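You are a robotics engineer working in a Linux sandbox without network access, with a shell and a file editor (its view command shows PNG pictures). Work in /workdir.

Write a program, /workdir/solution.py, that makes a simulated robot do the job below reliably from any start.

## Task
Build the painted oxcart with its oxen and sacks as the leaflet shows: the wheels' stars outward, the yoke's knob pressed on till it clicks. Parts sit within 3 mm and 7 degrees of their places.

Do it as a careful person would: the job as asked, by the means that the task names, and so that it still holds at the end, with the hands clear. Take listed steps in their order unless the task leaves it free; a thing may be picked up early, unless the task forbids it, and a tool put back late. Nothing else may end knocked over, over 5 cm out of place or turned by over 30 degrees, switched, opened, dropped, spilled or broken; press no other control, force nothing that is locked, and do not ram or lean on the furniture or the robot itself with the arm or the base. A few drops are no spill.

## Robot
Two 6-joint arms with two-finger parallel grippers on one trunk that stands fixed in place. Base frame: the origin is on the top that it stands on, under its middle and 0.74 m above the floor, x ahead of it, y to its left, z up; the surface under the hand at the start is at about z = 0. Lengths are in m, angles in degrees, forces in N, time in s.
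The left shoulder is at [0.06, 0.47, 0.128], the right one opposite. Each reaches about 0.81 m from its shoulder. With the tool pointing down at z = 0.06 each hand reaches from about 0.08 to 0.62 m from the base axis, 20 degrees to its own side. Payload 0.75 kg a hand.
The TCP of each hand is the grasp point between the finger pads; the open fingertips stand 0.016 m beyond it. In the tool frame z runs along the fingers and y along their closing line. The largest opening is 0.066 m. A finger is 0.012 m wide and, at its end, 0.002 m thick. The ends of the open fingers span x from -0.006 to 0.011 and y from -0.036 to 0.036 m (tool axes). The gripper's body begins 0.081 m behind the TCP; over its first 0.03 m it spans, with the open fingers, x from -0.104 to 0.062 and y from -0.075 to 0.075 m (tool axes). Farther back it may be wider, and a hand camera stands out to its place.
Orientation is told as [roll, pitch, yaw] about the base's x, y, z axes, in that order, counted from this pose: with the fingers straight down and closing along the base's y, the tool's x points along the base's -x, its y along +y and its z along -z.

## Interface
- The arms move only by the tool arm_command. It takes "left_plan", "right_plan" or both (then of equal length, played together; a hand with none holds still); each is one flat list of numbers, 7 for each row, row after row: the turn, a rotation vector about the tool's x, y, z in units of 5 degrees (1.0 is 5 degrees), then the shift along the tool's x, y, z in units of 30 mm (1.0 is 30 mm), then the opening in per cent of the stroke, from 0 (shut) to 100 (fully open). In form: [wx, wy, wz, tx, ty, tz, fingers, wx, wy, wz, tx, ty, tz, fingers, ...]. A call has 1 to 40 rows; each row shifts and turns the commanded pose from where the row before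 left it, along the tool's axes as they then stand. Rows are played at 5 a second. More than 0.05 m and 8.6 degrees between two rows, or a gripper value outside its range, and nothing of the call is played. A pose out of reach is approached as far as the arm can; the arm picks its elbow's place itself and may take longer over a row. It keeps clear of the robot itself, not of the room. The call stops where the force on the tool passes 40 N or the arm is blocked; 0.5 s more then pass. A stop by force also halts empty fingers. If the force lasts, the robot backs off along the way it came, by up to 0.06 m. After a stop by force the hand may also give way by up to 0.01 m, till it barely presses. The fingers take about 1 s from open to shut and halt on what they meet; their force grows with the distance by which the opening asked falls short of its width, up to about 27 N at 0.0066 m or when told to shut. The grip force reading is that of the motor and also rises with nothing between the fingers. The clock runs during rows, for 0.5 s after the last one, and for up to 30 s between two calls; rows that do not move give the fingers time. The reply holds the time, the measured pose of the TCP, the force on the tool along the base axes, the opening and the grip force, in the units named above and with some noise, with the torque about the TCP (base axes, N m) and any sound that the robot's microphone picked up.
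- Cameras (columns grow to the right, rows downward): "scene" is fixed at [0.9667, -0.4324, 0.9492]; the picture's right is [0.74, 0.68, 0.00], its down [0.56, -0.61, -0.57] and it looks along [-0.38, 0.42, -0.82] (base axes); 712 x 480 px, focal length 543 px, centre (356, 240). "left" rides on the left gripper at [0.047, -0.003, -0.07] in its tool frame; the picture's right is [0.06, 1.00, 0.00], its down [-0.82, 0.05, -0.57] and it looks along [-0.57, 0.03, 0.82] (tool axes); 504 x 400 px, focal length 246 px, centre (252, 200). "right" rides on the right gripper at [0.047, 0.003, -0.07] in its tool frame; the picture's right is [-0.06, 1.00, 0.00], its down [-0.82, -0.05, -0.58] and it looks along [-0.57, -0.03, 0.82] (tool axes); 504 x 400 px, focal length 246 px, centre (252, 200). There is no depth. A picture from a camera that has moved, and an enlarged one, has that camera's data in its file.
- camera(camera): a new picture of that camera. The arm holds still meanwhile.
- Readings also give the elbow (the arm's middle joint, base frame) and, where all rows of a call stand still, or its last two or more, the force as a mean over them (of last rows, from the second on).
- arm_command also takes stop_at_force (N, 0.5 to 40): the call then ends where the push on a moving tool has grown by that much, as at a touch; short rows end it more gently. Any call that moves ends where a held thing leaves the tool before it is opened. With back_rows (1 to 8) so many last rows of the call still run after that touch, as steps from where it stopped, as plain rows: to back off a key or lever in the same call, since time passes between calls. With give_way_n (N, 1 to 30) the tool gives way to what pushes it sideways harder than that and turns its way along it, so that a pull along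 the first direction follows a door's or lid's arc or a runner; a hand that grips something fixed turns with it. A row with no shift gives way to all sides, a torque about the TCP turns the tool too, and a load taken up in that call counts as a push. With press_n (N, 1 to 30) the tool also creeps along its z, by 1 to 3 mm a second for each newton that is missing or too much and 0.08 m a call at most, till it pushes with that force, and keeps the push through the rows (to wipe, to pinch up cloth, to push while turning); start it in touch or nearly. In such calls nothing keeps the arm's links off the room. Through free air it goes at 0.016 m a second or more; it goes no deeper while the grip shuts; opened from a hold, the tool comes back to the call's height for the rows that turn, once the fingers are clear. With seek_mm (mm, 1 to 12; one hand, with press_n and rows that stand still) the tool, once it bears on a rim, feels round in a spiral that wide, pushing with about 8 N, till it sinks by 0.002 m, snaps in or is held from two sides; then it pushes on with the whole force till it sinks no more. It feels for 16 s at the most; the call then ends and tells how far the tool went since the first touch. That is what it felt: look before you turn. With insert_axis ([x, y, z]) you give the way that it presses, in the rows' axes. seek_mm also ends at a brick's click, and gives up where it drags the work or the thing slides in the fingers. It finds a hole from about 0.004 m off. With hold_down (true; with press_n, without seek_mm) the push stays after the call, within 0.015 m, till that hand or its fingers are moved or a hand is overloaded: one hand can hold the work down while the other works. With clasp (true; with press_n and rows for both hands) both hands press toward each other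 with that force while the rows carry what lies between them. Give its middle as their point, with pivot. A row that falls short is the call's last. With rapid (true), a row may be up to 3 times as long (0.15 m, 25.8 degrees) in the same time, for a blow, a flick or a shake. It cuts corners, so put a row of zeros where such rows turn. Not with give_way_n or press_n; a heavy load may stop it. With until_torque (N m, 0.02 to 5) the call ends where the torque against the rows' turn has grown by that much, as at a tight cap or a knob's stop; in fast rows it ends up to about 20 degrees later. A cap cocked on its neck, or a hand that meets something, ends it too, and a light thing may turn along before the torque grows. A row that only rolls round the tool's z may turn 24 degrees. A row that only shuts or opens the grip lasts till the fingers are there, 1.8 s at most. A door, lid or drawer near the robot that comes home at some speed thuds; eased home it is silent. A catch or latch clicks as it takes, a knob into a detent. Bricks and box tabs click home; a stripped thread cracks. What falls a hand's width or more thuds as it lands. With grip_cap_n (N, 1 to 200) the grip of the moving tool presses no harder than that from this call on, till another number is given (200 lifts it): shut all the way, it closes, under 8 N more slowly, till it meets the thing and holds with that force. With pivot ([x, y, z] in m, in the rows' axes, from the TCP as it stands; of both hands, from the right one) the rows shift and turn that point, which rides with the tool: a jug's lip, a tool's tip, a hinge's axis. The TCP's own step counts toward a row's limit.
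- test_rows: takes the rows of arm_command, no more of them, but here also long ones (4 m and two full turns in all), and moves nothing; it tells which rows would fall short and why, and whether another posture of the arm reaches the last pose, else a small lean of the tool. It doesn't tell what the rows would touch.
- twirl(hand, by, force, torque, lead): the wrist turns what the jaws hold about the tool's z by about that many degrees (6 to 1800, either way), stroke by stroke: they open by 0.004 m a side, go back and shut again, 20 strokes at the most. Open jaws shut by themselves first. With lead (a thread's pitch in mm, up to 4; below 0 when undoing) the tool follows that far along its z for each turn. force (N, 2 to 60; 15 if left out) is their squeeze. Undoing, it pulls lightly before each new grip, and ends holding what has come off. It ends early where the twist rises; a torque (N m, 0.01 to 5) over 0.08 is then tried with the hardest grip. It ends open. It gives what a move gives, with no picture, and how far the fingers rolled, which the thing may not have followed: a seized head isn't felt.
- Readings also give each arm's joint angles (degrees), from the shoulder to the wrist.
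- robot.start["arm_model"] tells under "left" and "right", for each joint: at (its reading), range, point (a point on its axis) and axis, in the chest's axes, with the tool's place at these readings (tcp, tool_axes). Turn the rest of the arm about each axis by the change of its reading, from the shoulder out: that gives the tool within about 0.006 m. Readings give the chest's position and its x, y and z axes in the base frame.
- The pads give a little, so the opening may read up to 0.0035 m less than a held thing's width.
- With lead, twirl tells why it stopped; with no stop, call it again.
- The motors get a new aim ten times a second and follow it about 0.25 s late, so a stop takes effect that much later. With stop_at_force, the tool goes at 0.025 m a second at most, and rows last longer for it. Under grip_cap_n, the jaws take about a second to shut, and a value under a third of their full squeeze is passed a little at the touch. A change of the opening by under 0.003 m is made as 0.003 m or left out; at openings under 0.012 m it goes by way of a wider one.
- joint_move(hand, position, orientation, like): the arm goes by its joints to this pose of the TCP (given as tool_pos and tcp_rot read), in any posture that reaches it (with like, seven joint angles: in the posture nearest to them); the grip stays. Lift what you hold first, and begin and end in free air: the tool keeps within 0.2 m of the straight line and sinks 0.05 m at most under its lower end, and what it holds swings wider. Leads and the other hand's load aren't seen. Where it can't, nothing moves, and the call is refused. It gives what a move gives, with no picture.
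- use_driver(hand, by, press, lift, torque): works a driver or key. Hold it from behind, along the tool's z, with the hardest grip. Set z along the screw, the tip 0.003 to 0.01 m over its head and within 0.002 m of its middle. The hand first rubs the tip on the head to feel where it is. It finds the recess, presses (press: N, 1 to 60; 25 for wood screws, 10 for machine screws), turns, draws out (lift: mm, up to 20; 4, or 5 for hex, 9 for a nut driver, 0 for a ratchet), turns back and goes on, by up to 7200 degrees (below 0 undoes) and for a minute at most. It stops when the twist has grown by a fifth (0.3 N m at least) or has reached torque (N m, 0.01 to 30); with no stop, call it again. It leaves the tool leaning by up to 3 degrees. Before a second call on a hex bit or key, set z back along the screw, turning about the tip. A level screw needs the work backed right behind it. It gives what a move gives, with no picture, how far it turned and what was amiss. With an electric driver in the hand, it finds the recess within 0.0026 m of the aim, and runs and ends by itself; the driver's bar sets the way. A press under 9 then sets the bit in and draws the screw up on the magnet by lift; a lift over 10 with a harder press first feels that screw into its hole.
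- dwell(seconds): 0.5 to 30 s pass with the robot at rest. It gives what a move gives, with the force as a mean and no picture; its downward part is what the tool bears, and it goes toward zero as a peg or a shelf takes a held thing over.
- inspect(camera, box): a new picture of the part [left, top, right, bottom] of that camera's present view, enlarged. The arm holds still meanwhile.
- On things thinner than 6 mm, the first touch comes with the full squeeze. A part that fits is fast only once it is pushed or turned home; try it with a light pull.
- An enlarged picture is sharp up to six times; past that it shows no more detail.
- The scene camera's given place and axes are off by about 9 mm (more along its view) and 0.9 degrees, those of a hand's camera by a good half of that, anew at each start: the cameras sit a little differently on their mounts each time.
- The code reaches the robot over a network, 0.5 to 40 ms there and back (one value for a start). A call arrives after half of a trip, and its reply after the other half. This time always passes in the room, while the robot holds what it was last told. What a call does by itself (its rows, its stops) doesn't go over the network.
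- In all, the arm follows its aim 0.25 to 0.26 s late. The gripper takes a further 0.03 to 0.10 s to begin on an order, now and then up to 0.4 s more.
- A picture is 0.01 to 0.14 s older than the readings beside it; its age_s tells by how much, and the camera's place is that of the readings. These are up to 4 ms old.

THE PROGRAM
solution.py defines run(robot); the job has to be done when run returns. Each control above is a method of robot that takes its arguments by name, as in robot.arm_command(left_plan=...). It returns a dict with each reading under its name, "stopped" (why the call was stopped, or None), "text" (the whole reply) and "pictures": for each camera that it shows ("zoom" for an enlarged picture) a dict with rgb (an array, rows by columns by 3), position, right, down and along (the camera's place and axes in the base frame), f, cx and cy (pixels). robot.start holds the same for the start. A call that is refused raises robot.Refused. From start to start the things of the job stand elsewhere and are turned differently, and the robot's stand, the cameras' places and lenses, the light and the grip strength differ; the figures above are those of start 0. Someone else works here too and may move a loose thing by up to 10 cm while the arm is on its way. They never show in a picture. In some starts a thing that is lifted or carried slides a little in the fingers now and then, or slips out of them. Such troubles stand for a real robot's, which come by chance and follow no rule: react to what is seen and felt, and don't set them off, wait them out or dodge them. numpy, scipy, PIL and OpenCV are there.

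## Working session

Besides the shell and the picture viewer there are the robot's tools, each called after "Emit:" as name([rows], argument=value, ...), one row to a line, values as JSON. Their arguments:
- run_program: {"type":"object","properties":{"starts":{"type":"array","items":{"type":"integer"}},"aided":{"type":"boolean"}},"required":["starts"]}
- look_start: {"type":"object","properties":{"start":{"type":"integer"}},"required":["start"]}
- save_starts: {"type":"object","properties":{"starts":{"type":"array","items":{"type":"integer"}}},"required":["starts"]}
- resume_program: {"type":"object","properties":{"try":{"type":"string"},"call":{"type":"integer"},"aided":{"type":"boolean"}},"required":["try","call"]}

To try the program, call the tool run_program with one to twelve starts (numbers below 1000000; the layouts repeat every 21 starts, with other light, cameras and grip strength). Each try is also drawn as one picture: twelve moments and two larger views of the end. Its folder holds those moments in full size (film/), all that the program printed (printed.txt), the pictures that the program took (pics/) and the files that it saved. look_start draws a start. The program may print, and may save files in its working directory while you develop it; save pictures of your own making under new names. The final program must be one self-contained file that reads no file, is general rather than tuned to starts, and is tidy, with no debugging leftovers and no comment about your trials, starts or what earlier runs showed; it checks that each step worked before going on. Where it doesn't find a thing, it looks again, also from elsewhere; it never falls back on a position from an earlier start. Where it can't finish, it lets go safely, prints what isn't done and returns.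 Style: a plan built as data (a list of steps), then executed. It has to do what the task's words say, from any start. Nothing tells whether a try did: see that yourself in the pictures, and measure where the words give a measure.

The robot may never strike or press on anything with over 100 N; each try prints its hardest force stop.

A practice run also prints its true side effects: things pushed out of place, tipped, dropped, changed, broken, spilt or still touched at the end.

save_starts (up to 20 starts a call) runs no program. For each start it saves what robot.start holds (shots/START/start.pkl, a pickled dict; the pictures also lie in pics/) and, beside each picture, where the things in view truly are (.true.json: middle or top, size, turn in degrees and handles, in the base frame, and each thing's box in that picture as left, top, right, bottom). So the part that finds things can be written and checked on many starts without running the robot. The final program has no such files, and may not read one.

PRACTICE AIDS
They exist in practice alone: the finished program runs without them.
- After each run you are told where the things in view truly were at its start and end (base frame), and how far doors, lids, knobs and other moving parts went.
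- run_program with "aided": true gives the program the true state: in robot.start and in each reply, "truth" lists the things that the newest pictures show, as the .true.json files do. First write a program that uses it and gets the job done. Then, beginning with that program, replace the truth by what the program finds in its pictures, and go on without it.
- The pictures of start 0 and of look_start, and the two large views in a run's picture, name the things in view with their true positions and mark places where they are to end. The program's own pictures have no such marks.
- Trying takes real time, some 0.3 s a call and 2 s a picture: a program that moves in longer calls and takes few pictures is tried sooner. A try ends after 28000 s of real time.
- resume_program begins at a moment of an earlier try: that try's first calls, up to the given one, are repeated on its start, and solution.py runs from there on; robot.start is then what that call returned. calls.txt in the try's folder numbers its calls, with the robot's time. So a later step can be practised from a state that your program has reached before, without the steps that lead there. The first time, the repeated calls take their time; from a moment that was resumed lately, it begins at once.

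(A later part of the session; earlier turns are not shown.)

```bash
cd /workdir && cat src/k_run.py src/x_dev.py; cat runs/025*/out.txt | head -60
```

```text
# ---------------------------------------------------------------- working through the plan

class Builder:
    TRIES = 30

    def __init__(self, robot):
        self.shop = Workshop(robot)
        self.planner, self.arms = Planner(self.shop), list(self.shop.arms.values())
        self.placed, self.pushes, self.troubled = {}, Counter(), False

    def open_steps(self):
        return [step for step in PLAN if step.name not in self.placed or self.placed[step.name].carrier is not self.shop.bed]

    def sits(self, step, part):
        left, aside, angle = offset_from(self.shop, step, part)
        return abs(left) < 2.6 * MM and aside < (3 if part.kind in SNUG else 2.3) * MM and angle < 6.5 * DEG

    def clicked(self):
        return any("click" in arm.heard for arm in self.arms)

    def tick_off(self, step):
        """Count the step as done if a part of its kind sits in its place."""
        for part in self.shop.loose_parts():
            if part.kind == step.kind and self.sits(step, part) and (self.clicked() or part.kind != "knob"):
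                part.ride_on(self.shop.bed)
                part.local = step.place if part.kind in SNUG else part.local
                self.placed = {name: other for name, other in self.placed.items() if other is not part}
                self.placed[step.name], self.planner.tried = part, []
                return True
        return False

    def slide(self, body, trouble):
        """Slide the body with the shut fingertips if that lessens the trouble, following it in the pictures."""
        push = self.planner.next_push(body, trouble) if self.pushes[body, len(self.placed)] < 5 else None
        if push is None:
            return False
        self.pushes[body, len(self.placed)] += 1
        shop, arm, stance, way, limit = self.shop, push.arm, push.stance, unit(push.by), trouble() + 2
        note("! push", body.kind, arm.hand, push.point / MM, push.by / MM, push.cost, stance.tool[:3, 2], stance.tool[:3, 1])  # dev
        arm.opening, touch = 0.0, Frame(inv(body.pose) @ stance.tool, body)
        shop.travel(arm, shifted(stance.tool, stance.way_out * STAND_OFF))
        shop.look(arm)
        start, goal, asked = touch.pose, carry(body.pose, push.point) + push.by, 0.0
        for share in (0.5, 0.2, 0):
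            arm.glide(shifted(start, stance.way_out * STAND_OFF * share))
        arm.way_out, left = stance.way_out * STAND_OFF - way * 0.015, norm(push.by)
        while left > 2 * MM and asked < norm(push.by) - left + 0.05 and trouble() < limit:
            asked += min(0.01, left / 2 + MM)
            arm.glide(shifted(start, way * asked), 4 * MM, 0)
            if not shop.track(body, shop.overview(body)):
                raise Trouble(f"the {body.kind} can't be followed")
            left = (goal - carry(body.pose, push.point)) @ way
            note("  push", asked / MM, (arm.tool.pose[:3, 3] - start[:3, 3]) / MM, left / MM, twist_between(body.home, body.pose)[2:5] / TWIST_UNITS[2:5])  # dev
        self.back_out(arm)
        return True

    def leaflet_shift(self):
        """How far the leaflet's foot and middle are from where they stood."""
        leaflet, spots = self.shop.leaflet, [0 * EX, -0.125 * EX]
        return carry(leaflet.pose, spots) - carry(leaflet.home, spots)

    def make_room(self):
        """Ease the leaflet back and out from under the arms, and draw the bed within easy reach."""
        bed, leaflet = self.shop.bed, self.shop.leaflet

        def leaflet_in_the_way():
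            too_far = max(-self.leaflet_shift()[:, 0].min() - 0.028, 0)
            return 2000 * too_far + 90 * leaflet.pose[0, 3] + 70 * max(abs(leaflet.middle[1]) - 0.03, 0) + 100 * leaflet.pose[1, 0] ** 2

        def bed_out_of_reach():
            return 120 * max(bed.pose[0, 3] - 0.4, 0) + 400 * bed.pose[1, 3] ** 2 + 40 * bed.pose[1, 0] ** 2

        return self.slide(leaflet, leaflet_in_the_way) or self.slide(bed, bed_out_of_reach)

    def put_leaflet_back(self):
        return norm(self.leaflet_shift()).max() > 0.042 and self.slide(
            self.shop.leaflet, lambda: 500 * norm(self.leaflet_shift()).max())

    def back_out(self, arm):
        by, arm.way_out = arm.way_out, None
        if by is not None:
            arm.relax()
            arm.glide(shifted(arm.tool.pose, by), 5 * MM, 0)

    def recover(self):
        """Get the hands out of the work, and look for what has fallen from them."""
        for arm in self.arms:
            if arm.held and not arm.holds_something():
                self.shop.lose(arm.held)
            self.back_out(arm)
        if self.shop.lost:
            self.shop.search()
        self.shop.review()

    def carry_out(self, move, step=None):
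        """Take the move's part, or give it up if it is in the hand."""
        if move.arm is None:
            raise Trouble("there is no way to move the part")
        note("STEP", "PUT" if move.arm.held else "GET", step and step.name, "HAND" if move.receiver else "" if move.step is step else "STOP " + move.part.kind, move.arm.hand[0].upper(), move.cost, "z", move.put.tool[:3, 2], "x", move.put.tool[:3, 0])  # dev
        self.planner.tried.append((move.put if move.arm.held else move.pick).tool)
        for arm in self.arms:
            arm.heard = ""
        if not move.arm.held:
            Handling(self.shop, move).take()
        elif move.receiver:
            Handling(self.shop, move).hand_over()
        else:
            fitting = Fitting(self.shop, move)
            fitting.set_in()
            if move.step is step and not self.sits(step, move.part) and self.shop.view(move.arm, move.part.middle, 0.16):
                fitting.watch(IN_HAND)
        return True

    def press_home(self, knob):
        planner = self.planner
        if planner.next_press(knob).cost > 4 and self.slide(self.shop.bed, lambda: min(planner.next_press(knob).cost, 30)):
            return True
        move = planner.next_press(knob)
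        if move.arm is None:
            raise Trouble("the knob is out of reach")
        note("STEP PRESS knob", move.arm.hand, move.cost, move.arm.joints(move.pick.tool)[1] * 1000, "z", move.pick.tool[:3, 2])  # dev
        Pressing(self.shop, move).press()
        return True

    def advance(self, step):
        """Do the next thing that the step needs; returns whether there was one."""
        shop, planner, carrying = self.shop, self.planner, any(arm.held for arm in self.arms)
        if not carrying and self.open_steps()[:1] == [step]:
            shop.review()
            self.tick_off(step)
        if self.open_steps()[:1] != [step]:
            return False
        parts = planner.parts_for(self.open_steps())
        if not parts:
            raise Trouble(f"no {step.kind} is to be seen")
        dump(f"at{DEV['calls']}", shop, self)  # dev
        if not carrying and parts[0].kind == step.kind:
            left, aside, _ = offset_from(shop, step, parts[0])
            if step.kind == "knob" and left < 6 * MM and aside < 3 * MM:
                return self.press_home(parts[0])
            if not self.placed and self.make_room():
                return True
            if planner.awkwardness(step, parts[0]) > 4 and self.slide(shop.bed, lambda: planner.awkwardness(step, parts[0])):
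                return True
        return self.carry_out(planner.next_move(step, parts), step)

    def empty_hands(self):
        return any(self.carry_out(self.planner.set_aside(arm.held)) for arm in self.arms if arm.held)

    def stand_back(self):
        self.shop.park(*self.arms)
        self.shop.review()

    def keep_at(self, name, action, *arguments):
        """Repeat an action till it has nothing more to do, recovering from troubles; returns whether it got there."""
        for _ in range(self.TRIES):
            try:
                if self.troubled:
                    self.recover()
                self.troubled = False
                if not action(*arguments):
                    return True
            except (Trouble, self.shop.robot.Refused) as trouble:
                note("TROUBLE", trouble)  # dev
                if DEV["tr"]: self.troubled = True; DEV["troubles"] = DEV.get("troubles", 0) + 1; assert DEV["troubles"] < 12; continue  # dev
                print(f"{name}: {trouble}")
                self.troubled = True
        return False

    def build(self):
        """Work through the plan; a step whose part has left its place is taken up again."""
        for _ in range(2 * len(PLAN)):
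            if not self.open_steps():
                self.keep_at("last check", self.stand_back)
            steps = self.open_steps()
            if not steps or not self.keep_at(steps[0].name, self.advance, steps[0]):
                return


def run(robot):
    builder = Builder(robot)
    if builder.keep_at("looking round", builder.shop.prepare):
        builder.build()
        builder.keep_at("letting go", builder.empty_hands)
        if not builder.keep_at("leaflet", builder.put_leaflet_back):
            print("Not done: the leaflet isn't back in its place.")
        builder.keep_at("standing back", builder.stand_back)
    undone = [step.name for step in builder.open_steps()]
    print(f"Not done: {', '.join(undone)}." if undone else "The oxcart is built.")

import pickle,sys,os
np.set_printoptions(precision=2,suppress=True,linewidth=200)
DEV=dict(n=0,calls=0,t=0.0,log=[],truth={},t0=time.time(),out=sys.stdout,tr=None)
def note(*a):
    print(f"[{DEV['calls']} {DEV['t']:.0f}]",*[round(float(v),2) if isinstance(v,(float,np.floating)) else v for v in a],file=DEV['out'],flush=True)
class Spy:
    def __init__(s,r):
        s.r=r;s.start=r.start;s.Refused=r.Refused;DEV['out']=open('out.txt','w');DEV['tr']=open('trace.txt','w')
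    def __getattr__(s,k):
        def f(**a):
            r=getattr(s.r,k)(**a);DEV['calls']+=1;DEV['t']=r.get('t',DEV['t'])
            if 'heard' in r['text'] and k!='arm_command':note('HEARD',k,r.get('heard'))
            if r.get('truth'):DEV['truth']=r['truth']
            return r
        return f
    def __getstate__(s):return {}
    def __setstate__(s,d):pass
def trace(arm,r):
    h=arm.hand
    if DEV['tr']:print(DEV['calls'],h,arm.tool.pose[:3,3]/MM,arm.q/DEG,'w',r[h+'_width'],r[h+'_grip_force'],'F',r[h+'_wrist_force'],'b',arm.bias/DEG,r['stopped'] or '',r.get('sound',''),file=DEV['tr'],flush=True)
    if r['stopped'] or r.get('sound') or 'heard' in r['text']:note('HEARD',r['stopped'],[l for l in r['text'].splitlines() if 'heard' in l])
def overlay(picture,show,bodies,k=1,g=0.8,count=500):
    im=(255*(picture.rgb/255.)**g).astype(np.uint8)
    if k!=1:im=cv2.resize(im,None,fx=k,fy=k,interpolation=cv2.INTER_CUBIC)
    for b in show:
        s=outline(picture,b,bodies,count) if picture.may_show(b) else None
        if s is None: continue
        u=((picture.project(s[0])[0]+.5)*k-.5).round().astype(int);im[u[:,1],u[:,0]]=(0,255,255)
    return im
def freeze(o,memo):
    """plain-data copy of the model"""
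    if isinstance(o,Shape) or isinstance(o,Spy):return None
    if isinstance(o,tuple) and hasattr(o,'_fields'):return {'__nt':type(o).__name__,'v':[freeze(v,memo) for v in o]}
    if isinstance(o,(list,tuple,set)):return type(o)(freeze(v,memo) for v in o) if not isinstance(o,set) else {'__set':[freeze(v,memo) for v in o]}
    if isinstance(o,dict):return {'__d':[(freeze(k,memo),freeze(v,memo)) for k,v in o.items()]}
    if isinstance(o,np.ndarray) and o.dtype==np.uint8 and o.ndim==3:return {'__im':cv2.imencode('.jpg',o,[cv2.IMWRITE_JPEG_QUALITY,96,cv2.IMWRITE_JPEG_SAMPLING_FACTOR,cv2.IMWRITE_JPEG_SAMPLING_FACTOR_444])[1]} if id(o) not in memo.get('skip',()) else None
    if type(o).__name__ in globals() and hasattr(o,'__dict__'):
        if id(o) not in memo:
            d=memo[id(o)]={'__c':type(o).__name__};d['v']={k:freeze(v,memo) for k,v in o.__dict__.items()}
        return memo[id(o)]
    return o
def thaw(o,memo):
    if isinstance(o,(list,tuple)):return type(o)(thaw(v,memo) for v in o)
    if not isinstance(o,dict):return o
    if '__nt' in o:return globals()[o['__nt']](*thaw(o['v'],memo))
    if '__set' in o:return set(thaw(o['__set'],memo))
    if '__d' in o:return {thaw(k,memo):thaw(v,memo) for k,v in o['__d']}
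    if '__im' in o:return cv2.imdecode(o['__im'],1)
    if id(o) not in memo:
        x=memo[id(o)]=object.__new__(globals()[o['__c']]);x.__dict__.update({k:thaw(v,memo) for k,v in o['v'].items()})
        if isinstance(x,Body):x.shape=SHAPES[x.kind]
    return memo[id(o)]
def dump(name,shop,*more):
    if DEV['tr']:pickle.dump(freeze((shop,*more),{'skip':{id(v.rgb) for v in shop.views.values()}}),open(name+'.pkl','wb'))
def load(f):return thaw(pickle.load(open(f,'rb')),{})
def show(shop,arm,pictures,marks,parts,result):
    DEV['n']+=1
    note(f"look{DEV['n']}",arm.hand,'dtool',twist_between(arm.tool_at(arm.q),arm.tool.pose)/TWIST_UNITS,'share',result.share(marks,arm.eye),result.share(marks,shop.scene),*[f"{p.kind} {result.share([p],arm.eye):.2f}/{result.share([p],shop.scene):.2f}" for p in parts])
    dump(f"look{DEV['n']:03d}",shop,arm,pictures,marks,parts,DEV['truth'])
def resumed(robot,f):
    robot=Spy(robot);shop,b=load(f);shop.robot=robot
    for a in shop.arms.values():a.robot=robot
    return shop,b
[7 1838] look1 left dtool [-0.   -0.09 -0.07 -0.48  1.61  0.62] share 0.8 0.88 knob 0.57/0.83
[8 1842]   touch [ 2.57  1.07 23.22]
[9 1843]   touch [ 3.02  2.33 11.82]
[13 1843] look2 left dtool [-0.2   0.03 -0.    0.11 -0.22 -0.39] share 0.77 0.88 knob 0.69/0.82
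[14 1845]   touch [2.2  0.72 9.76]
[15 1846]   touch [-0.7   0.2   2.87]
[16 1847]   touch [-0.97  0.1   0.51]
[28 1856] HEARD stopped in row 1 (left hand): the force on the tool passed its limit at 42 N (the readings are from after the stop); the commanded pose is now the measured one ['heard: snap']
[36 1861] look3 left dtool [ 0.18 -0.37 -0.24 -0.38 -0.15 -1.98] share 0.44 0.89 knob 0.82/0.80
[43 1863] look4 left dtool [-0.25 -0.53  0.08 -0.29  0.72 -1.15] share 0.58 0.89 knob 0.86/0.79
[44 1866]   touch [ 1.89 -0.92 29.43]
[45 1868]   touch [-0.12  0.34 15.82]
[49 1868] look5 left dtool [ 0.19 -0.01  0.03 -0.14 -0.15  0.1 ] share 0.42 0.89 knob 0.82/0.78
[50 1871]   touch [1.6  0.98 5.83]
[51 1872]   touch [0.21 0.24 2.81]
[52 1872]   touch [-0.58 -0.87  2.41]
[72 1886] look6 left dtool [ 0.01 -0.3   0.   -0.18  0.14 -0.51] share 0.53 0.9 knob 0.80/0.66
[80 1902] look7 right dtool [ 0.13 -0.17  0.09  0.19  0.24 -0.57] share 0.75 0.91 knob 0.73/0.79
[86 1905] look8 right dtool [-0.03  0.    0.03 -0.48  0.37 -0.27] share 0.7 0.91 knob 0.75/0.00
[93 1912] grasp miss [-2.67 -0.76 -0.94] width 14.6 15.3
[100 1915] track bed [0.62 0.67 0.64] [-0.19 -1.66  1.62]
[100 1915] catch up [  37.    1.   -4.   -4.   -5.    9.  -24.  -18.   -9. -132.   -1.  -50.   -2.]
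[100 1915] look9 right dtool [ 0.17  0.03 -0.14 -0.3   2.24 -3.32] share 0.62 0.83 knob 0.30/0.88
```

```bash
cd /workdir && cat src/i_move.py; cat runs/025*/printed.txt | cut -c1-220 | head -70
```

```text
# ---------------------------------------------------------------- choosing the next move

# A move takes a part in one stance and gives it up in another: where a step says, or to the move of the other hand.
Move = namedtuple("Move", "cost arm part grip width pick put step receiver", defaults=(None,) * 8)
Push = namedtuple("Push", "cost arm body stance point by", defaults=(None,) * 5)
DETOUR, HANDOVER = 3.0, 6.0
FIRM_RESTS = {"linchpin": (1,), "stake": (1,), "side": (1,), "gate": (1,), "knob": (0, 1)}
# What can be slid with the shut fingertips: the middle and the radius of its footing, and the points (mm)
# to push it at, each with the way to push and the way that the fingers should point.
Slide = namedtuple("Slide", "middle radius touches")
SLIDES = {
    "leaflet": Slide(-0.05 * EX, 0.2, [*(((-14, y, 28), -EX, -EZ) for y in range(-180, 181, 45)),
                                       *(((x, s * 212, -30 - 1.7 * x), -s * EY, -EX) for x in (-40, -65, -90) for s in BOTH)]),
    "bed": Slide(-0.015 * EX, 0.128, [*(((x, s * 88, 10), -s * EY, -EZ) for x in (-142, -75, -15, 60, 140) for s in BOTH),
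                                      *(((AXLE_X + e * 6, s * 72, AXLE_Z - 11), -e * EX, -EZ) for e in BOTH for s in BOTH),
                                      *(((-6, s * 30, 78), -EX, -EZ) for s in BOTH), ((POLE_PIN_X - 5, 0, 94), EX, -EZ)])}


def cheapest(moves):
    return min([Move(np.inf), *moves], key=lambda move: move.cost)


def slid(body, point, by):
    """Where a body ends when a fingertip carries this point of it along."""
    slide, place = SLIDES[body.kind], body.pose
    for _ in range(5):
        middle, lever = carry(place, slide.middle), place[:3, :3] @ (point - slide.middle) * [1, 1, 0]
        turn = np.cross(lever, by / 5) / (slide.radius ** 2 + lever @ lever)
        place = pose(middle + by / 5 - np.cross(turn, lever), rot(turn)) @ pose(-middle) @ place
    return place


def few_best(found, count):
    return sorted(found, key=lambda number: found[number].cost)[:count]


def well_apart(a, b):
    """Whether two hands could work at these tool poses without meeting."""
    gaps = norm(carry_all(a, PINCH - np.outer((0, 0.09, 0.2), EZ)) - carry_all(b, PINCH - np.outer((0, 0.09, 0.2), EZ)))
    return (gaps > (0.018, 0.115, 0.22)).all(-1)


class Planner:
    """Works out which arm takes which part by which grip, and how to change grip where no one grip will do."""

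    def __init__(self, shop):
        self.shop, self.arms = shop, list(shop.arms.values())
        # Tool poses that the present step has been tried from; others come to be preferred.
        self.tried = []

    def lead_of(self, step):
        return self.shop.bed.pose[:3, :3] @ step.way * -(step.depth + step.lead)

    def staleness(self, tool):
        return sum(np.exp(-np.sum(((tool - other)[:3] / [0.8, 0.8, 0.8, 0.03]) ** 2)) for other in self.tried)

    def options(self, part, grips, places, gap, lead, askew=()):
        """For each arm, its stances for the part at these places."""
        tools, widths, costs = grips
        bodies, openings = self.shop.around(part) + [Body(part.kind, places[0])], np.minimum(widths + 2 * gap, STROKE)
        return {arm: {n: stance._replace(cost=stance.cost + costs[n] + self.staleness(stance.tool))
                      for n, stance in stances(arm, places, tools, openings, lead, bodies, askew).items()}
                for arm in self.arms}

    def picks(self, part, place):
        gap, askew = PICK_GAP, [(turn, 0) for turn in (-10, 10, -20, 20) if part.kind in OXEN]
        if part.kind == "wheel" and place[2, 2] < -0.7:
            gap, askew = 1.5 * PICK_GAP, [(0, s * lean) for s in BOTH for lean in (15, 22, 30)]
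        if part.kind in OXEN and place[2, 2] > 0.9:
            return self.options(part, grips_for(part.kind), landings(part.kind, place), 2 * PICK_GAP, LIFT * EZ, askew)
        return self.options(part, grips_for(part.kind), twins(part.kind, place), gap, LIFT * EZ, askew)

    def puts(self, part, grips, step):
        places = landings(part.kind, self.shop.bed.pose @ step.place)
        return self.options(part, grips, places, STROKE if part.kind in OXEN else RELEASE_GAP, self.lead_of(step))

    def beginnings(self, part):
        """The grips that a part can be taken by, with their stances; of a held part, the one that it is in."""
        for arm in self.arms:
            if arm.held is part:
                grips = inv(part.local)[None], np.array([arm.width + MM]), np.zeros(1)
                return grips, {arm: {0: Stance(0, None, 0, None)}}
        return grips_for(part.kind), self.picks(part, part.pose)

    @staticmethod
    def paired(part, grips, picks, puts, step):
        return cheapest(Move(picks[arm][n].cost + puts[arm][n].cost - grips[2][n], arm, part, grips[0][n], grips[1][n],
                             picks[arm][n], puts[arm][n], step) for arm in picks for n in picks[arm].keys() & puts[arm].keys())

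    def free_places(self, part, keep_clear):
        """Poses in which the part would rest firmly, well away from everything else."""
        spots = np.array(list(itertools.product(np.arange(0.3, 0.6, 0.03), np.arange(-0.45, 0.5, 0.025), [0.03])))
        others, places = self.shop.around(part) + keep_clear, []
        for rest, turn in rest_rotations(part.kind, 20):
            if rest not in FIRM_RESTS.get(part.kind, (0,)):
                continue
            bottom = (part.shape.points @ turn[2]).min()
            foot = np.unique((part.shape.skin(6 * MM) @ turn.T / 0.01 * [1, 1, 0]).round(), axis=0)
            foot = np.unique((foot[:, None] + box(-1, 1, -1, 1, 0, 0)).reshape(-1, 3), axis=0) * 0.01 + spots[:, None]
            levels = floor_height(foot, self.shop.floors)
            foot[..., 2] = levels + 3 * MM
            room = clearance(np.array([foot + EZ * z for z in (0, 0.02, 0.045, 0.07)]), others, 2 * MM).min((0, 2))
            places += [pose((*spot[:2], level.max() - bottom), turn)
                       for spot, level, free in zip(spots, levels, room) if free > MM and np.ptp(level) < MM]
        return np.array(places).reshape(-1, 4, 4)

    def by_way_of_table(self, part, grips, picks, puts=None):
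        """The move to a free place from which the part can be taken on to one of the puts, or just out of the way."""
        bed = self.shop.bed.pose
        places = self.free_places(part, [] if puts else [Body("work space", bed)])
        turns = twins(part.kind, pose(), 12)

        def least(tools, options):
            return np.min([np.full(len(places), np.inf)] + [
                strain(arm, places[:, None] @ (turns @ tools[n])).min(1) + found[n].cost
                for arm, found in options.items() for n in few_best(found, 30)], 0)

        bounds, best = least(grips[0], picks) + (least(grips_for(part.kind)[0], puts) if puts else 0), Move(np.inf)
        for k in np.argsort(bounds)[:150:3]:
            if bounds[k] + 1 >= best.cost:
                break
            stop = Step("a free place", part.kind, inv(bed) @ places[k], -EZ, 0, 25 * MM)
            move = self.paired(part, grips, picks, self.puts(part, grips, stop), stop)
            if move.arm and puts:
                onward = self.paired(part, grips_for(part.kind), self.picks(part, places[k]), puts, None)
                move = move._replace(cost=move.cost + onward.cost)
            best = cheapest([best, move])
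        return best._replace(cost=best.cost + DETOUR)

    def by_way_of_other_hand(self, part, grips, picks, puts):
        """The move that passes the part to the other hand, which sets it in or passes it back in a better grip."""
        (tools, widths, costs), turns = grips_for(part.kind), twins(part.kind, pose(), 8)
        attitudes = Rotation.random(600, random_state=len(self.tried)).as_matrix()
        meetings = np.array([pose((0.44, 0, 0.28), attitude) for attitude in attitudes])
        aloft, moves = pose(EZ), []
        for giver in [arm for arm in picks if picks[arm]]:
            taker, onward = self.shop.other(giver), np.full(len(tools), np.inf)
            for n in few_best(puts[giver], 20):
                beside = well_apart(turns[:, None] @ tools[n], tools).any(0) & (widths == widths[n])
                onward[beside] = np.minimum(onward, puts[giver][n].cost + costs + HANDOVER + 2)[beside]
            for n, stance in puts[taker].items():
                onward[n] = min(onward[n], stance.cost)
            numbers = np.repeat(np.flatnonzero(np.isfinite(onward)), len(turns))
            seconds = np.tile(turns, (len(numbers) // len(turns), 1, 1)) @ tools[numbers]
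            openings = np.minimum(widths[numbers] + 2 * PICK_GAP, STROKE)
            for n in few_best(picks[giver], 12)[::2]:
                grip, width = grips[0][n], grips[1][n]
                opening = min(width + 2 * RELEASE_GAP, STROKE)
                hand = [Body(kind, aloft @ grip @ pose(EY * side * opening / 2)) for kind, side in GRIPPER]
                rows = np.flatnonzero(well_apart(grip, seconds))
                rows = rows[np.argsort(onward[numbers[rows]], kind="stable")[:1200]]
                room = np.min([room_for(aloft @ seconds[rows] @ pose(-EZ * back), openings[rows], hand, 3)
                               for back in (0, 0.025, 0.07)], 0)
                rows, room = rows[room > 3 * MM][:300], room[room > 3 * MM][:300]
                if not len(rows):
                    continue
                totals = (strain(giver, meetings @ grip)[:, None] + strain(taker, meetings[:, None] @ seconds[rows])
                          + onward[numbers[rows]] + (np.maximum(10 * MM - room, 0) / (4 * MM)) ** 2)
                for m in np.argsort(totals.min(1))[:30]:
                    k = rows[totals[m].argmin()]
                    both = meetings[m] @ np.array([grip, seconds[k]])
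                    if room_for(both, STROKE, self.shop.around(part), 4, 0.04).min() > 0.025:
                        give, take = (Stance(0, tool, wide, -1.7 * tool[:3, 2]) for tool, wide in zip(both, (opening, openings[k])))
                        moves.append(Move(picks[giver][n].cost + totals[m].min() + HANDOVER, giver, part, grip, width,
                                          picks[giver][n], give, None, Move(0, taker, part, seconds[k], widths[numbers[k]], take)))
                        break
        return cheapest(moves)

    def in_the_way(self, step):
        """The part that is in a hand, or else those that lie where the step's part has to pass."""
        goal, lead = self.shop.bed.pose @ step.place, self.lead_of(step)
        sweep = [Body(step.kind, shifted(goal, lead * share + EZ)) for share in np.linspace(0, 1, 6)]
        return [arm.held for arm in self.arms if arm.held] or [
            part for part in self.shop.loose_parts()
            if clearance(carry(part.pose, part.shape.skin(5 * MM)) + EZ, sweep, 6 * MM).min() < 5 * MM]

    def nearer_arm(self, part):
        return min(self.arms, key=lambda arm: norm(arm.shoulder - part.middle))

    def parts_for(self, steps):
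        """The parts to choose from for the first step, so that the later ones are left parts on their side."""
        parts = [part for part in self.shop.loose_parts() if part.kind == steps[0].kind]
        goals = [(self.shop.bed.pose @ step.place)[:3, 3] for step in steps if step.kind == steps[0].kind]
        order = min(itertools.permutations(parts), key=lambda order: sum(
            norm(goal - self.nearer_arm(part).shoulder) ** 8 for goal, part in zip(goals, order)))
        return self.in_the_way(steps[0])[:1] or [part for part in parts if self.nearer_arm(part) is self.nearer_arm(order[0])]

    def set_aside(self, part):
        grips, picks = self.beginnings(part)
        move = self.by_way_of_table(part, grips, picks)
        if move.arm:
            return move
        places = self.free_places(part, [Body("work space", self.shop.bed.pose)])
        puts = self.options(part, grips_for(part.kind), places[::1 + len(places) // 30], RELEASE_GAP, LIFT * EZ)
        return self.by_way_of_other_hand(part, grips, picks, puts)

    def next_move(self, step, parts):
        if parts[0].kind != step.kind:
            return self.set_aside(parts[0])
        choices = [(part, *self.beginnings(part)) for part in parts]
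        best = cheapest(self.paired(part, grips, picks, self.puts(part, grips, step), step) for part, grips, picks in choices)
        for detour, price in ((self.by_way_of_table, DETOUR), (self.by_way_of_other_hand, HANDOVER)):
            for part, grips, picks in choices:
                if best.cost > price + 3:
                    best = cheapest([best, detour(part, grips, picks, self.puts(part, grips_for(part.kind), step))])
        return best

    def awkwardness(self, step, part):
        """What the easiest way to set the part in would cost."""
        return max(2, min([30] + [stance.cost + HANDOVER * (arm is not self.nearer_arm(part))
                                  for arm, found in self.puts(part, grips_for(part.kind), step).items() for stance in found.values()]))

    def next_press(self, part):
        """The move that lays a flat of the fingers on top of the part, as level as the arm allows."""
        above = carry(part.pose, EZ * (part.shape.points[:, 2].max() + 3 * MM))
        ways = list(itertools.product(FLATS, (0, -5, 5, -10, 10), range(0, 360, 5)))
        tools = np.array([pose(above, rot(EZ * heading * DEG) @ rot(EY * slope * DEG) @ DOWN) @ inv(flat)
                          for (flat, _), slope, heading in ways])
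        openings = np.array([opening for (_, opening), _, _ in ways])
        return cheapest(Move(stance.cost + (ways[n][1] / 7) ** 2 + self.staleness(stance.tool), arm, part, ways[n][0][0], pick=stance)
                        for arm in self.arms
                        for n, stance in stances(arm, pose()[None], tools, openings, LIFT * EZ, self.shop.around(part)).items())

    def next_push(self, body, trouble):
        """The push that lessens trouble() the most, if one is worth it."""
        things, now, best = self.shop.things, body.pose, Push(trouble() - 1)
        standing_by = [other for other in things if body not in other.chain()]
        hull = np.vstack([carry(inv(now) @ other.pose, other.shape.skin(0.012)) for other in self.shop.around(*standing_by)])
        hull[:, 2] = np.maximum(hull[:, 2], 8 * MM)

        def room(place):
            return np.array([other.shape.clearance(carry(inv(other.pose) @ place, hull), 0.012).min() for other in standing_by])

        least = room(now) - 2 * MM
        for point, way, pointing in SLIDES[body.kind].touches:
            point, way = np.array(point) * MM, now[:3, :3] @ way
            tools = inv(now) @ pointing_at(carry(now, point) - way * 0.013, TIP, (0, 90, 180, 270))
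            tools = tools[tools[:, :3, 2] @ pointing > 0.25]
            found = {arm: list(stances(arm, now[None], tools, np.zeros(len(tools)), way * 0.02, things).values()) for arm in self.arms}
            for distance in (0.012, 0.025, 0.033, 0.04, 0.05, 0.06, 0.075, 0.09):
                after = slid(body, point, way * distance)
                if (room(after) < least).any() or gap_between(now, after)[1] > 14 * DEG:
                    break
                body.pose = after
                cost = trouble() + 15 * distance
                for arm in [arm for arm in found if found[arm] and cost < best.cost]:
                    ends = np.array([shifted(stance.tool, way * distance) for stance in found[arm]])
                    costs = cost + 0.2 * (strain(arm, ends) + [stance.cost for stance in found[arm]])
                    costs[(room_for(ends, 0, things, 2) < MM) | ~links_clear(arm, ends, things)] = np.inf
                    best = cheapest([best, Push(costs.min(), arm, body, found[arm][costs.argmin()], point, way * distance)])
                body.pose = now
        return best if best.arm else None
h -1.37
3 [-0.93  0.06  0.43] [-7.   4.   6.4] d [ 0.04 -0.42  0.49] []
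6 [-0.62 -0.15  0.33] [-10.1   7.8   7.4] d [ 0.37 -0.39  0.84] []
9 [-0.58 -0.44  0.32] [ 0.9  1.9 10.8] d [0.64 0.08 0.95] []
12 [-0.2  -0.15 -0.07] [-9.7  8.2 13.5] d [1.03 0.28 1.25] []
15 [ 0.31 -0.04 -0.3 ] [-7.9  7.  14.7] d [1.4  0.63 1.21] []
18 [ 0.41 -0.11 -0.4 ] [-12.8   9.1  18.5] d [1.78 0.98 1.17] []
21 [ 0.52 -0.22 -0.41] [-0.6  3.  20.8] d [2.21 1.17 1.45] []
24 [ 0.52 -0.2  -0.41] [-2.2  4.3 23.6] d [2.61 1.42 1.69] []
27 [ 0.53 -0.24 -0.49] [-3.1  3.8 25.5] d [3.03 1.58 2.09] []
30 [ 0.55 -0.14 -0.69] [-2.8  1.8 27.9] d [3.44 1.77 2.36] []
33 [ 0.68 -0.05 -0.69] [-2.3  2.3 29.2] d [3.89 1.94 2.63] []
the left arm was stopped: stopped in row 1 (left hand): the force on the tool passed its limit at 42 N (the readings are from after the stop); the commanded pose is now the measured one
h -1.4
3 [-1.73 -0.5  -0.9 ] [-7.9  3.7  5.1] d [ 1.25 -0.12  0.39] ['heard: snap']
6 [-1.44 -0.38 -0.99] [-3.   3.3  7.1] d [1.64 0.15 0.59] []
9 [-1.45 -0.41 -0.98] [-7.2  4.5 10.4] d [2.09 0.31 0.87] []
12 [-1.21 -0.61 -0.9 ] [-1.2  2.  13.5] d [2.48 0.55 1.25] []
15 [-1.24 -0.62 -0.99] [-7.8  6.3 15.5] d [2.88 0.77 1.52] []
18 [-1.12 -0.6  -1.01] [ 0.2  1.  18. ] d [3.28 1.   1.81] []
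21 [-1.2  -0.61 -1.1 ] [ 0.7 -0.8 21.1] d [3.7  1.12 2.32] []
24 [-0.74 -0.65 -1.2 ] [ 3.1  0.1 26. ] d [4.14 1.3  2.62] []
27 [-0.69 -0.64 -1.21] [ 0.1  1.4 27.4] d [4.57 1.5  2.86] []
30 [-0.33 -0.82 -1.33] [ 4.9 -0.3 30.4] d [4.93 1.81 3.07] []
33 [-0.3  -0.83 -1.33] [ 3.   0.5 33.9] d [5.38 1.98 3.35] []
36 [-0.2  -0.81 -1.42] [ 7.7 -3.4 37.3] d [5.76 2.22 3.64] []
h -1.23
width 0.0146
```

```bash
cd /workdir && cat ed.py && cat src/h_shop.py
```

```text
def sub(f,a,b):
    f='/workdir/src/'+[x for x in __import__('os').listdir('/workdir/src') if x.startswith(f+'_')][0]
    s=open(f).read(); assert s.count(a)==1,(f,a,s.count(a)); open(f,'w').write(s.replace(a,b))
def cut(f,a,b,new):
    """replace from the start of a up to the start of b (None: end)"""
    f='/workdir/src/'+[x for x in __import__('os').listdir('/workdir/src') if x.startswith(f+'_')][0]
    s=open(f).read(); assert s.count(a)==1,(f,a,s.count(a)); i=s.index(a); j=s.index(b,i+len(a)) if b else len(s); open(f,'w').write(s[:i]+new+s[j:])


# ---------------------------------------------------------------- what stands where

ON_TABLE = spread(0.01, 0.01, 10, 30, 30, 0.01)
FREE = spread(4, 4, 6, 5, 5, 2)
SNUG = ("linchpin", "stake", "side", "gate", "yoke")
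LOOSE_KINDS = ("white ox", "black ox", "yoke", "sack", "sack", "linchpin", "linchpin", "knob")


class Workshop:
    """The arms, the cameras and a model of the things on the table, kept true by looking."""

    def __init__(self, robot):
        self.robot, shots = robot, robot.start["pictures"]
        self.arms = {hand: Arm(robot, hand) for hand in SIDE}
        self.scene = Frame(camera_pose(shots["scene"]))
        self.views = {hand: Picture(shots[hand], arm.eye) for hand, arm in self.arms.items()}
        self.views["scene"] = Picture(shots["scene"], self.scene)
        self.bed, self.leaflet, self.floors, self.things, self.lost = Body("bed"), Body("leaflet"), [], [], []
        self.false_finds = []

    def around(self, *without):
        return [body for body in self.things if body not in without]

    def in_sight(self, *without):
        return self.around(*without) + [body for arm in self.arms.values() for body in arm.bodies]

    def loose_parts(self):
        return [body for body in self.things if KINDS[body.kind].holds and body.carrier is None]

    def other(self, arm):
        return self.arms[OTHER[arm.hand]]

    def shoot(self, camera, centre=None, radius=None):
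        """A new picture: the whole view, or enlarged round a point."""
        view = self.views[camera]
        if centre is None:
            return Picture(self.robot.camera(camera=camera)["pictures"][camera], view.eye)
        pixel, depth = view.project(centre)
        half = view.size / 2 * np.clip(2 * radius * view.f / max(depth, 0.02) / view.size[1], 1 / 6, 0.9)
        pixel = np.clip(pixel, half + 0.01, view.size - half - 0.01)
        reply = self.robot.inspect(camera=camera, box=np.r_[pixel - half, pixel + half].tolist())
        return Picture(reply["pictures"]["zoom"], view.eye)

    # -- getting about

    def go(self, arm, q, gain):
        arm.follow(route(arm, q, self.around(arm.held) + self.other(arm).bodies), gain)

    def travel(self, arm, tool):
        if not self.other(arm).held:
            self.park(self.other(arm))
        self.go(arm, arm.path_through([tool])[0], 0.3)

    def park(self, *arms):
        for arm in arms:
            rest = np.array([15 * SIDE[arm.hand], -25, 5, 0, 105, 0]) * DEG
            if norm(arm.q - rest) > 10 * DEG:
                self.go(arm, rest, 0)

    # -- finding

    def spot(self, body, camera, whole, spots=None):
        """Look closely where the body may be; returns how sure the best find is, and its pose."""
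        others, best = self.in_sight(body), (0.0, None)
        for place in spots or likely_spots(whole, body, others, 5):
            pictures = [self.shoot(name, place, 1.6 * body.shape.radius) for name in dict.fromkeys((camera, "scene"))]
            quality, found = identify(pictures, body, place, others, self.floors)
            quality *= 0.6 ** sum(kind == body.kind and norm(place - middle) < 0.015 + body.shape.radius / 2
                                  for kind, middle in self.false_finds if camera == "scene")
            best = max(best, (quality, found), key=lambda find: find[0])
            if best[0] > 0.55:
                break
        note("spot", body.kind, camera, round(best[0], 2))  # dev
        return best

    def find_fixture(self, body, whole, near):
        spots = [spot for spot in likely_spots(whole, body, self.in_sight(body), 4) if norm(spot - near) < 0.25]
        quality, place = self.spot(body, "scene", whole, [near, *spots])
        if quality < 0.1:
            raise Trouble(f"the {body.kind} isn't to be seen")
        body.pose = flat_pose(*place[:2, 3], 0, yaw_of(place))
        self.things = self.around(body) + [body]
        fit([(whole, body)], {body: ON_TABLE}, self.in_sight(), (20, 12, 8, 5))
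        body.home = body.pose
        return body

    def survey(self):
        """Find the bed, the trays and all parts, and set the scene camera right by them."""
        self.things, self.floors, self.lost, whole = [], [], [], self.shoot("scene")
        camera = {self.scene: spread(0.7, 0.7, 0.7, 10, 10, 10)}
        centre = self.find_fixture(self.bed, whole, np.r_[TABLE.mean(0), 0.05]).pose[:3, 3]
        fit([(whole, self.bed)], {self.bed: ON_TABLE, **camera}, self.in_sight(), (15, 10, 6, 4))
        full = [self.find_fixture(Body(f"full {hand} tray"), whole, centre + [0, 0.3 * side, 0.05]) for hand, side in SIDE.items()]
        fit(self.sights([whole], self.things), {**dict.fromkeys(self.things, ON_TABLE), **camera}, self.in_sight(), (15, 10, 6, 4))
        trays = [Body(hand + " tray", tray.pose) for hand, tray in zip(SIDE, full)]
        racked = [Body(kind, place, tray) for side, tray in zip(SIDE.values(), trays) for kind, place in racked_parts(-side)]
        self.floors, self.things = [self.bed, *trays], [self.bed, *trays, *racked]
        floors = dict.fromkeys(self.floors, ON_TABLE)
        sights = self.sights([self.shoot("scene", body.middle, 0.8 * body.shape.radius) for body in self.floors], self.things)
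        fit(sights, {**floors, **camera}, self.in_sight(), (12, 8, 5, 3, 2, 1))
        for part in racked:
            part.ride_on(None)
        self.find_fixture(self.leaflet, whole, centre + [-0.33, 0, 0.135])

    def seek_lost(self, camera):
        """Returns the lost parts that this camera finds."""
        whole, found = self.shoot(camera), []
        for part in list(self.lost):
            quality, place = self.spot(part, camera, whole)
            if quality > (0.22 if camera == "scene" else 0.35):
                part.pose = place
                self.lost.remove(part)
                self.things.append(part)
                found.append(part)
        return found

    def confirm(self, part):
        """Check a find from a second side; it may turn out to lie otherwise, or not to be there."""
        for arm in sorted(self.arms.values(), key=lambda arm: norm(arm.shoulder - part.middle)):
            if not arm.held and self.view(arm, part.middle, 0.17 + part.shape.radius):
                break
        else:
            return
        self.look(arm)
        pictures, tries = [self.shoot(camera, part.middle, 1.6 * part.shape.radius) for camera in (arm.hand, "scene")], []
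        for place in (part.pose, identify(pictures, part, part.middle, self.in_sight(part), self.floors)[1]):
            if place is not None:
                part.pose = place
                result = fit(self.sights(pictures, [part]), {part: FREE}, self.in_sight(), (6, 4, 2.5, 1.5))
                tries.append((result.merit(part), result.credit(part, arm.eye), part.pose))
        note("confirmed", part.kind, np.array([t[:2] for t in tries]).ravel())  # dev
        part.pose = max(tries, key=lambda t: t[0])[2]
        if max(t[1] for t in tries) < 0.27:
            self.lose(part)

    def search(self):
        """Look for the lost parts from above, and then with the hands' cameras all over the table."""
        self.park(*self.arms.values())
        for part in sorted(self.seek_lost("scene"), key=lambda part: part.middle[1]):
            self.confirm(part)
        for (x, y), arm in itertools.product(((0.45, 0.36), (0.48, 0.14), (0.6, 0.34), (0.45, 0.52)), self.arms.values()):
            if self.lost and not arm.held and self.view(arm, np.array([x, y * SIDE[arm.hand], 0.02]), 0.3):
                self.look(arm)
                self.seek_lost(arm.hand)

    def lose(self, part):
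        note("! lost", part.kind)  # dev
        for arm in self.arms.values():
            arm.held = None if arm.held is part else arm.held
        part.ride_on(None)
        self.things.remove(part)
        self.lost.append(part)
        self.false_finds.append((part.kind, part.middle))

    def missing(self, part, picture):
        """Whether a picture that should show the part doesn't."""
        trial = Body(part.kind, part.pose)
        agreeing, expected = fit([(picture, trial)], {trial: FREE}, self.in_sight(part), (4, 2)).count([trial])
        return agreeing < (0.3 * expected - 3 if part.carrier is None else 0.2 * expected - 6)

    def review(self):
        """Check that everything still stands where it is thought to, and look for what doesn't."""
        pictures, count = [self.overview(floor) for floor in self.floors], len(self.lost)
        for floor, picture in zip(self.floors, pictures):
            if not self.track(floor, picture):
                self.park(*self.arms.values())
                self.track(self.find_fixture(floor, self.shoot("scene"), floor.middle), self.overview(floor))
        for part in [body for body in self.things if KINDS[body.kind].holds and body.carrier in (None, self.bed)]:
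            showing = [picture for picture in pictures if picture.shows(picture.project(part.middle)[0], 20)]
            if all(self.missing(part, picture) for picture in showing):
                if self.missing(part, self.shoot("scene", part.middle, 1.3 * part.shape.radius)):
                    self.lose(part)
        if len(self.lost) > count:
            self.search()

    # -- measuring

    @staticmethod
    def sights(pictures, bodies):
        return [(picture, body) for picture in pictures for body in bodies if picture.may_show(body)]

    def mount_camera(self, arm):
        """Measure how the hand's camera sits by the fingers' outlines."""
        sights = []
        for opening in (0.014, 0.036, STROKE):
            arm.grip(opening)
            picture = self.shoot(arm.hand)
            sights += [(picture, Body(finger.kind, finger.local, arm.tool)) for finger in arm.fingers]
        given, tries = arm.eye.local, []
        for ahead in (0, -10 * MM, 10 * MM):
            arm.eye.local = given @ pose(ahead * EZ)
            result = fit(sights, {arm.eye: spread(0.4, 0.4, 0.4, 8, 8, 8)}, [], (8, 6, 4, 3, 2, 1, 0.6))
            tries.append((result.share([finger for _, finger in sights]), arm.eye.local))
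        arm.eye.local = max(tries, key=lambda t: t[0])[1]
        note("mount", arm.hand, max(t[0] for t in tries), arm.eye.local[:3, 3] / MM)  # dev

    def overview(self, floor):
        return self.shoot("scene", floor.middle, 0.75 * floor.shape.radius)

    def track(self, floor, picture):
        """Follow the bed or a tray if it has slid a little; returns whether it was seen."""
        believed, tries = floor.pose, []
        for reaches in ((3, 2, 1), (12, 8, 5, 3, 2, 1), (28, 20, 12, 8, 5, 3, 2, 1)):
            floor.pose = believed
            tries.append((fit([(picture, floor)], {floor: ON_TABLE}, self.in_sight(), reaches).share([floor]), floor.pose))
            if tries[-1][0] > 0.7:
                break
        share, floor.pose = max(tries, key=lambda t: t[0])
        if len(tries) > 1: note("track", floor.kind, np.array([t[0] for t in tries]), twist_between(believed, floor.pose)[2:5] / TWIST_UNITS[2:5])  # dev
        return share > 0.42

    def look(self, arm, part=None, doubt=FREE):
        """Measure the tool, the bed and a part together, from the hand's camera and the scene camera."""
        floor = min(self.floors, key=lambda body: norm(body.middle - carry(arm.eye.pose, 0.1 * EZ)))
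        pictures = [self.overview(floor), self.shoot(arm.hand)]
        if part:
            cameras = ("scene", arm.hand) if part.shape.radius < 0.04 else ("scene",)
            pictures += [self.shoot(camera, part.middle, part.shape.radius + 0.012) for camera in cameras]
        if not self.track(floor, pictures[0]):
            raise Trouble(f"the {floor.kind} has been moved")
        loose = {arm.tool: arm.expect(), **dict.fromkeys(self.floors, spread(0.01, 0.01, 0.3, 1, 1, 0.01))}
        marks = [body for body in self.around(part) if body in self.floors or body.carrier is self.bed and body.kind in SNUG]
        if np.trace(loose[arm.tool][:3, :3]) > (2.5 * DEG) ** 2:
            self.get_bearings(arm, pictures[1], loose[arm.tool])
        reach = max(4, 2.5 * np.sqrt(np.diag(loose[arm.tool]) @ [0.02, 0.02, 0.02, 1, 1, 1]) / MM)
        sights = self.sights(pictures, marks) + self.sights(pictures[::2], arm.fingers)
        if part:
            sights, loose[part], before = sights + self.sights(pictures, [part]), doubt, part.local
        result = fit(sights, loose, self.in_sight(), [r for r in (14, 9, 6, 4, 2.5, 1.5, 0.8) if r <= reach])
        if part and min(result.credit(part, eye) for eye in (arm.eye, self.scene)) < 0.55:
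            self.catch_up(arm, part, pictures)
            result = fit(sights, loose, self.in_sight(), (2.5, 1.5, 0.8))
        if part:
            part.local = nearest_twin(part.kind, part.local, before)
        show(self, arm, pictures, marks, [part] if part else [], result)  # dev
        if result.share(marks + [part], arm.eye) > 0.3:
            arm.learn(result.covariance[arm.tool])
        arm.tool.pose = arm.tool_at(arm.q)
        return result

    def catch_up(self, arm, part, pictures):
        """Find a part that has turned or slid too far for its edges to be followed."""
        believed, tries = part.pose, []
        pivot = arm.tool.pose @ pose(PINCH) if part is arm.held else pose(part.middle, rot(EX * np.pi / 2))
        changes = [pose(rotation=rot(EY * angle * DEG)) for angle in (0, 12, -12, 26, -26, 45, -45, 70, -70)]
        for change in changes + [pose(8 * MM * s * axis) for s in BOTH for axis in (EX, EZ)]:
            part.pose = pivot @ change @ inv(pivot) @ believed
            result = fit(self.sights(pictures, [part]), {part: spread(6, 6, 6, 5, 5, 5)}, self.in_sight(), (7, 4, 2.5, 1.5))
            head_start = 0 if tries else 0.15 * result.count([part])[0] + 10 - min(result.merit(part), 0)
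            tries.append((result.merit(part) + head_start, part.pose))
        note("catch up", np.array([t[0] for t in tries]).round())  # dev
        part.pose = max(tries, key=lambda t: t[0])[1]

    def get_bearings(self, arm, picture, doubt):
        """Bring a tool that may be degrees off roughly in line with its camera's picture."""
        believed, axes, tries = arm.tool.pose, arm.eye.pose[:3, :2], []
        marks = [body for body in self.things if body.kind != "leaflet"]
        for turn in itertools.product((0, -4, 4), repeat=2):
            arm.tool.pose = nudged(believed, np.r_[axes @ turn * DEG, 0, 0, 0])
            result = fit(self.sights([picture], marks), {arm.tool: doubt}, self.in_sight(), (20, 14, 9, 6, 3))
            tries.append((result.share(marks), arm.tool.pose))
            if tries[-1][0] > 0.55:
                break
        note("bearings", np.array([t[0] for t in tries]))  # dev
        arm.tool.pose = max(tries, key=lambda t: t[0])[1]

    def view(self, arm, point, distance=0.2, choice=0):
        """Carry the hand's camera to where it sees the point; choice 0 is the easiest place and 1 the hardest."""
        tools = viewpoints(arm, point, distance, self.things)
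        if len(tools):
            arm.opening = STROKE
            self.travel(arm, tools[int(choice * (len(tools) - 1))])
        return len(tools) > 0

    def calibrate(self, arm):
        """Learn the arm's errors from looks at its tray and at the bed."""
        tray = next(body for body in self.floors if body.kind.startswith(arm.hand))
        deck = carry(self.bed.pose, np.array([AXLE_X, 0, DECK_TOP]) * MM)
        racks = carry(tray.pose, [0.05, -0.03 * SIDE[arm.hand], 0.06])
        stops = ((racks, 0.24, 0), (deck, 0.2, 0), (racks, 0.2, 0.3), (deck, 0.16, 0.3), (deck, 0.16, 0.6))
        for number, (point, distance, choice) in enumerate(stops):
            seen = self.view(arm, point, distance, choice)
            if number == 0:
                self.mount_camera(arm)
            if seen:
                try:
                    self.look(arm)
                except Trouble:
                    self.review()

    def prepare(self):
        for arm in self.arms.values():
            arm.glide(shifted(arm.tool.pose, EZ * max(0.0, 0.31 - arm.tool.pose[2, 3])), 0.03, 0)
            self.park(arm)
        self.survey()
        for arm in self.arms.values():
            self.calibrate(arm)
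        self.review()
        self.lost += [Body(kind) for kind in LOOSE_KINDS]
        self.search()
```

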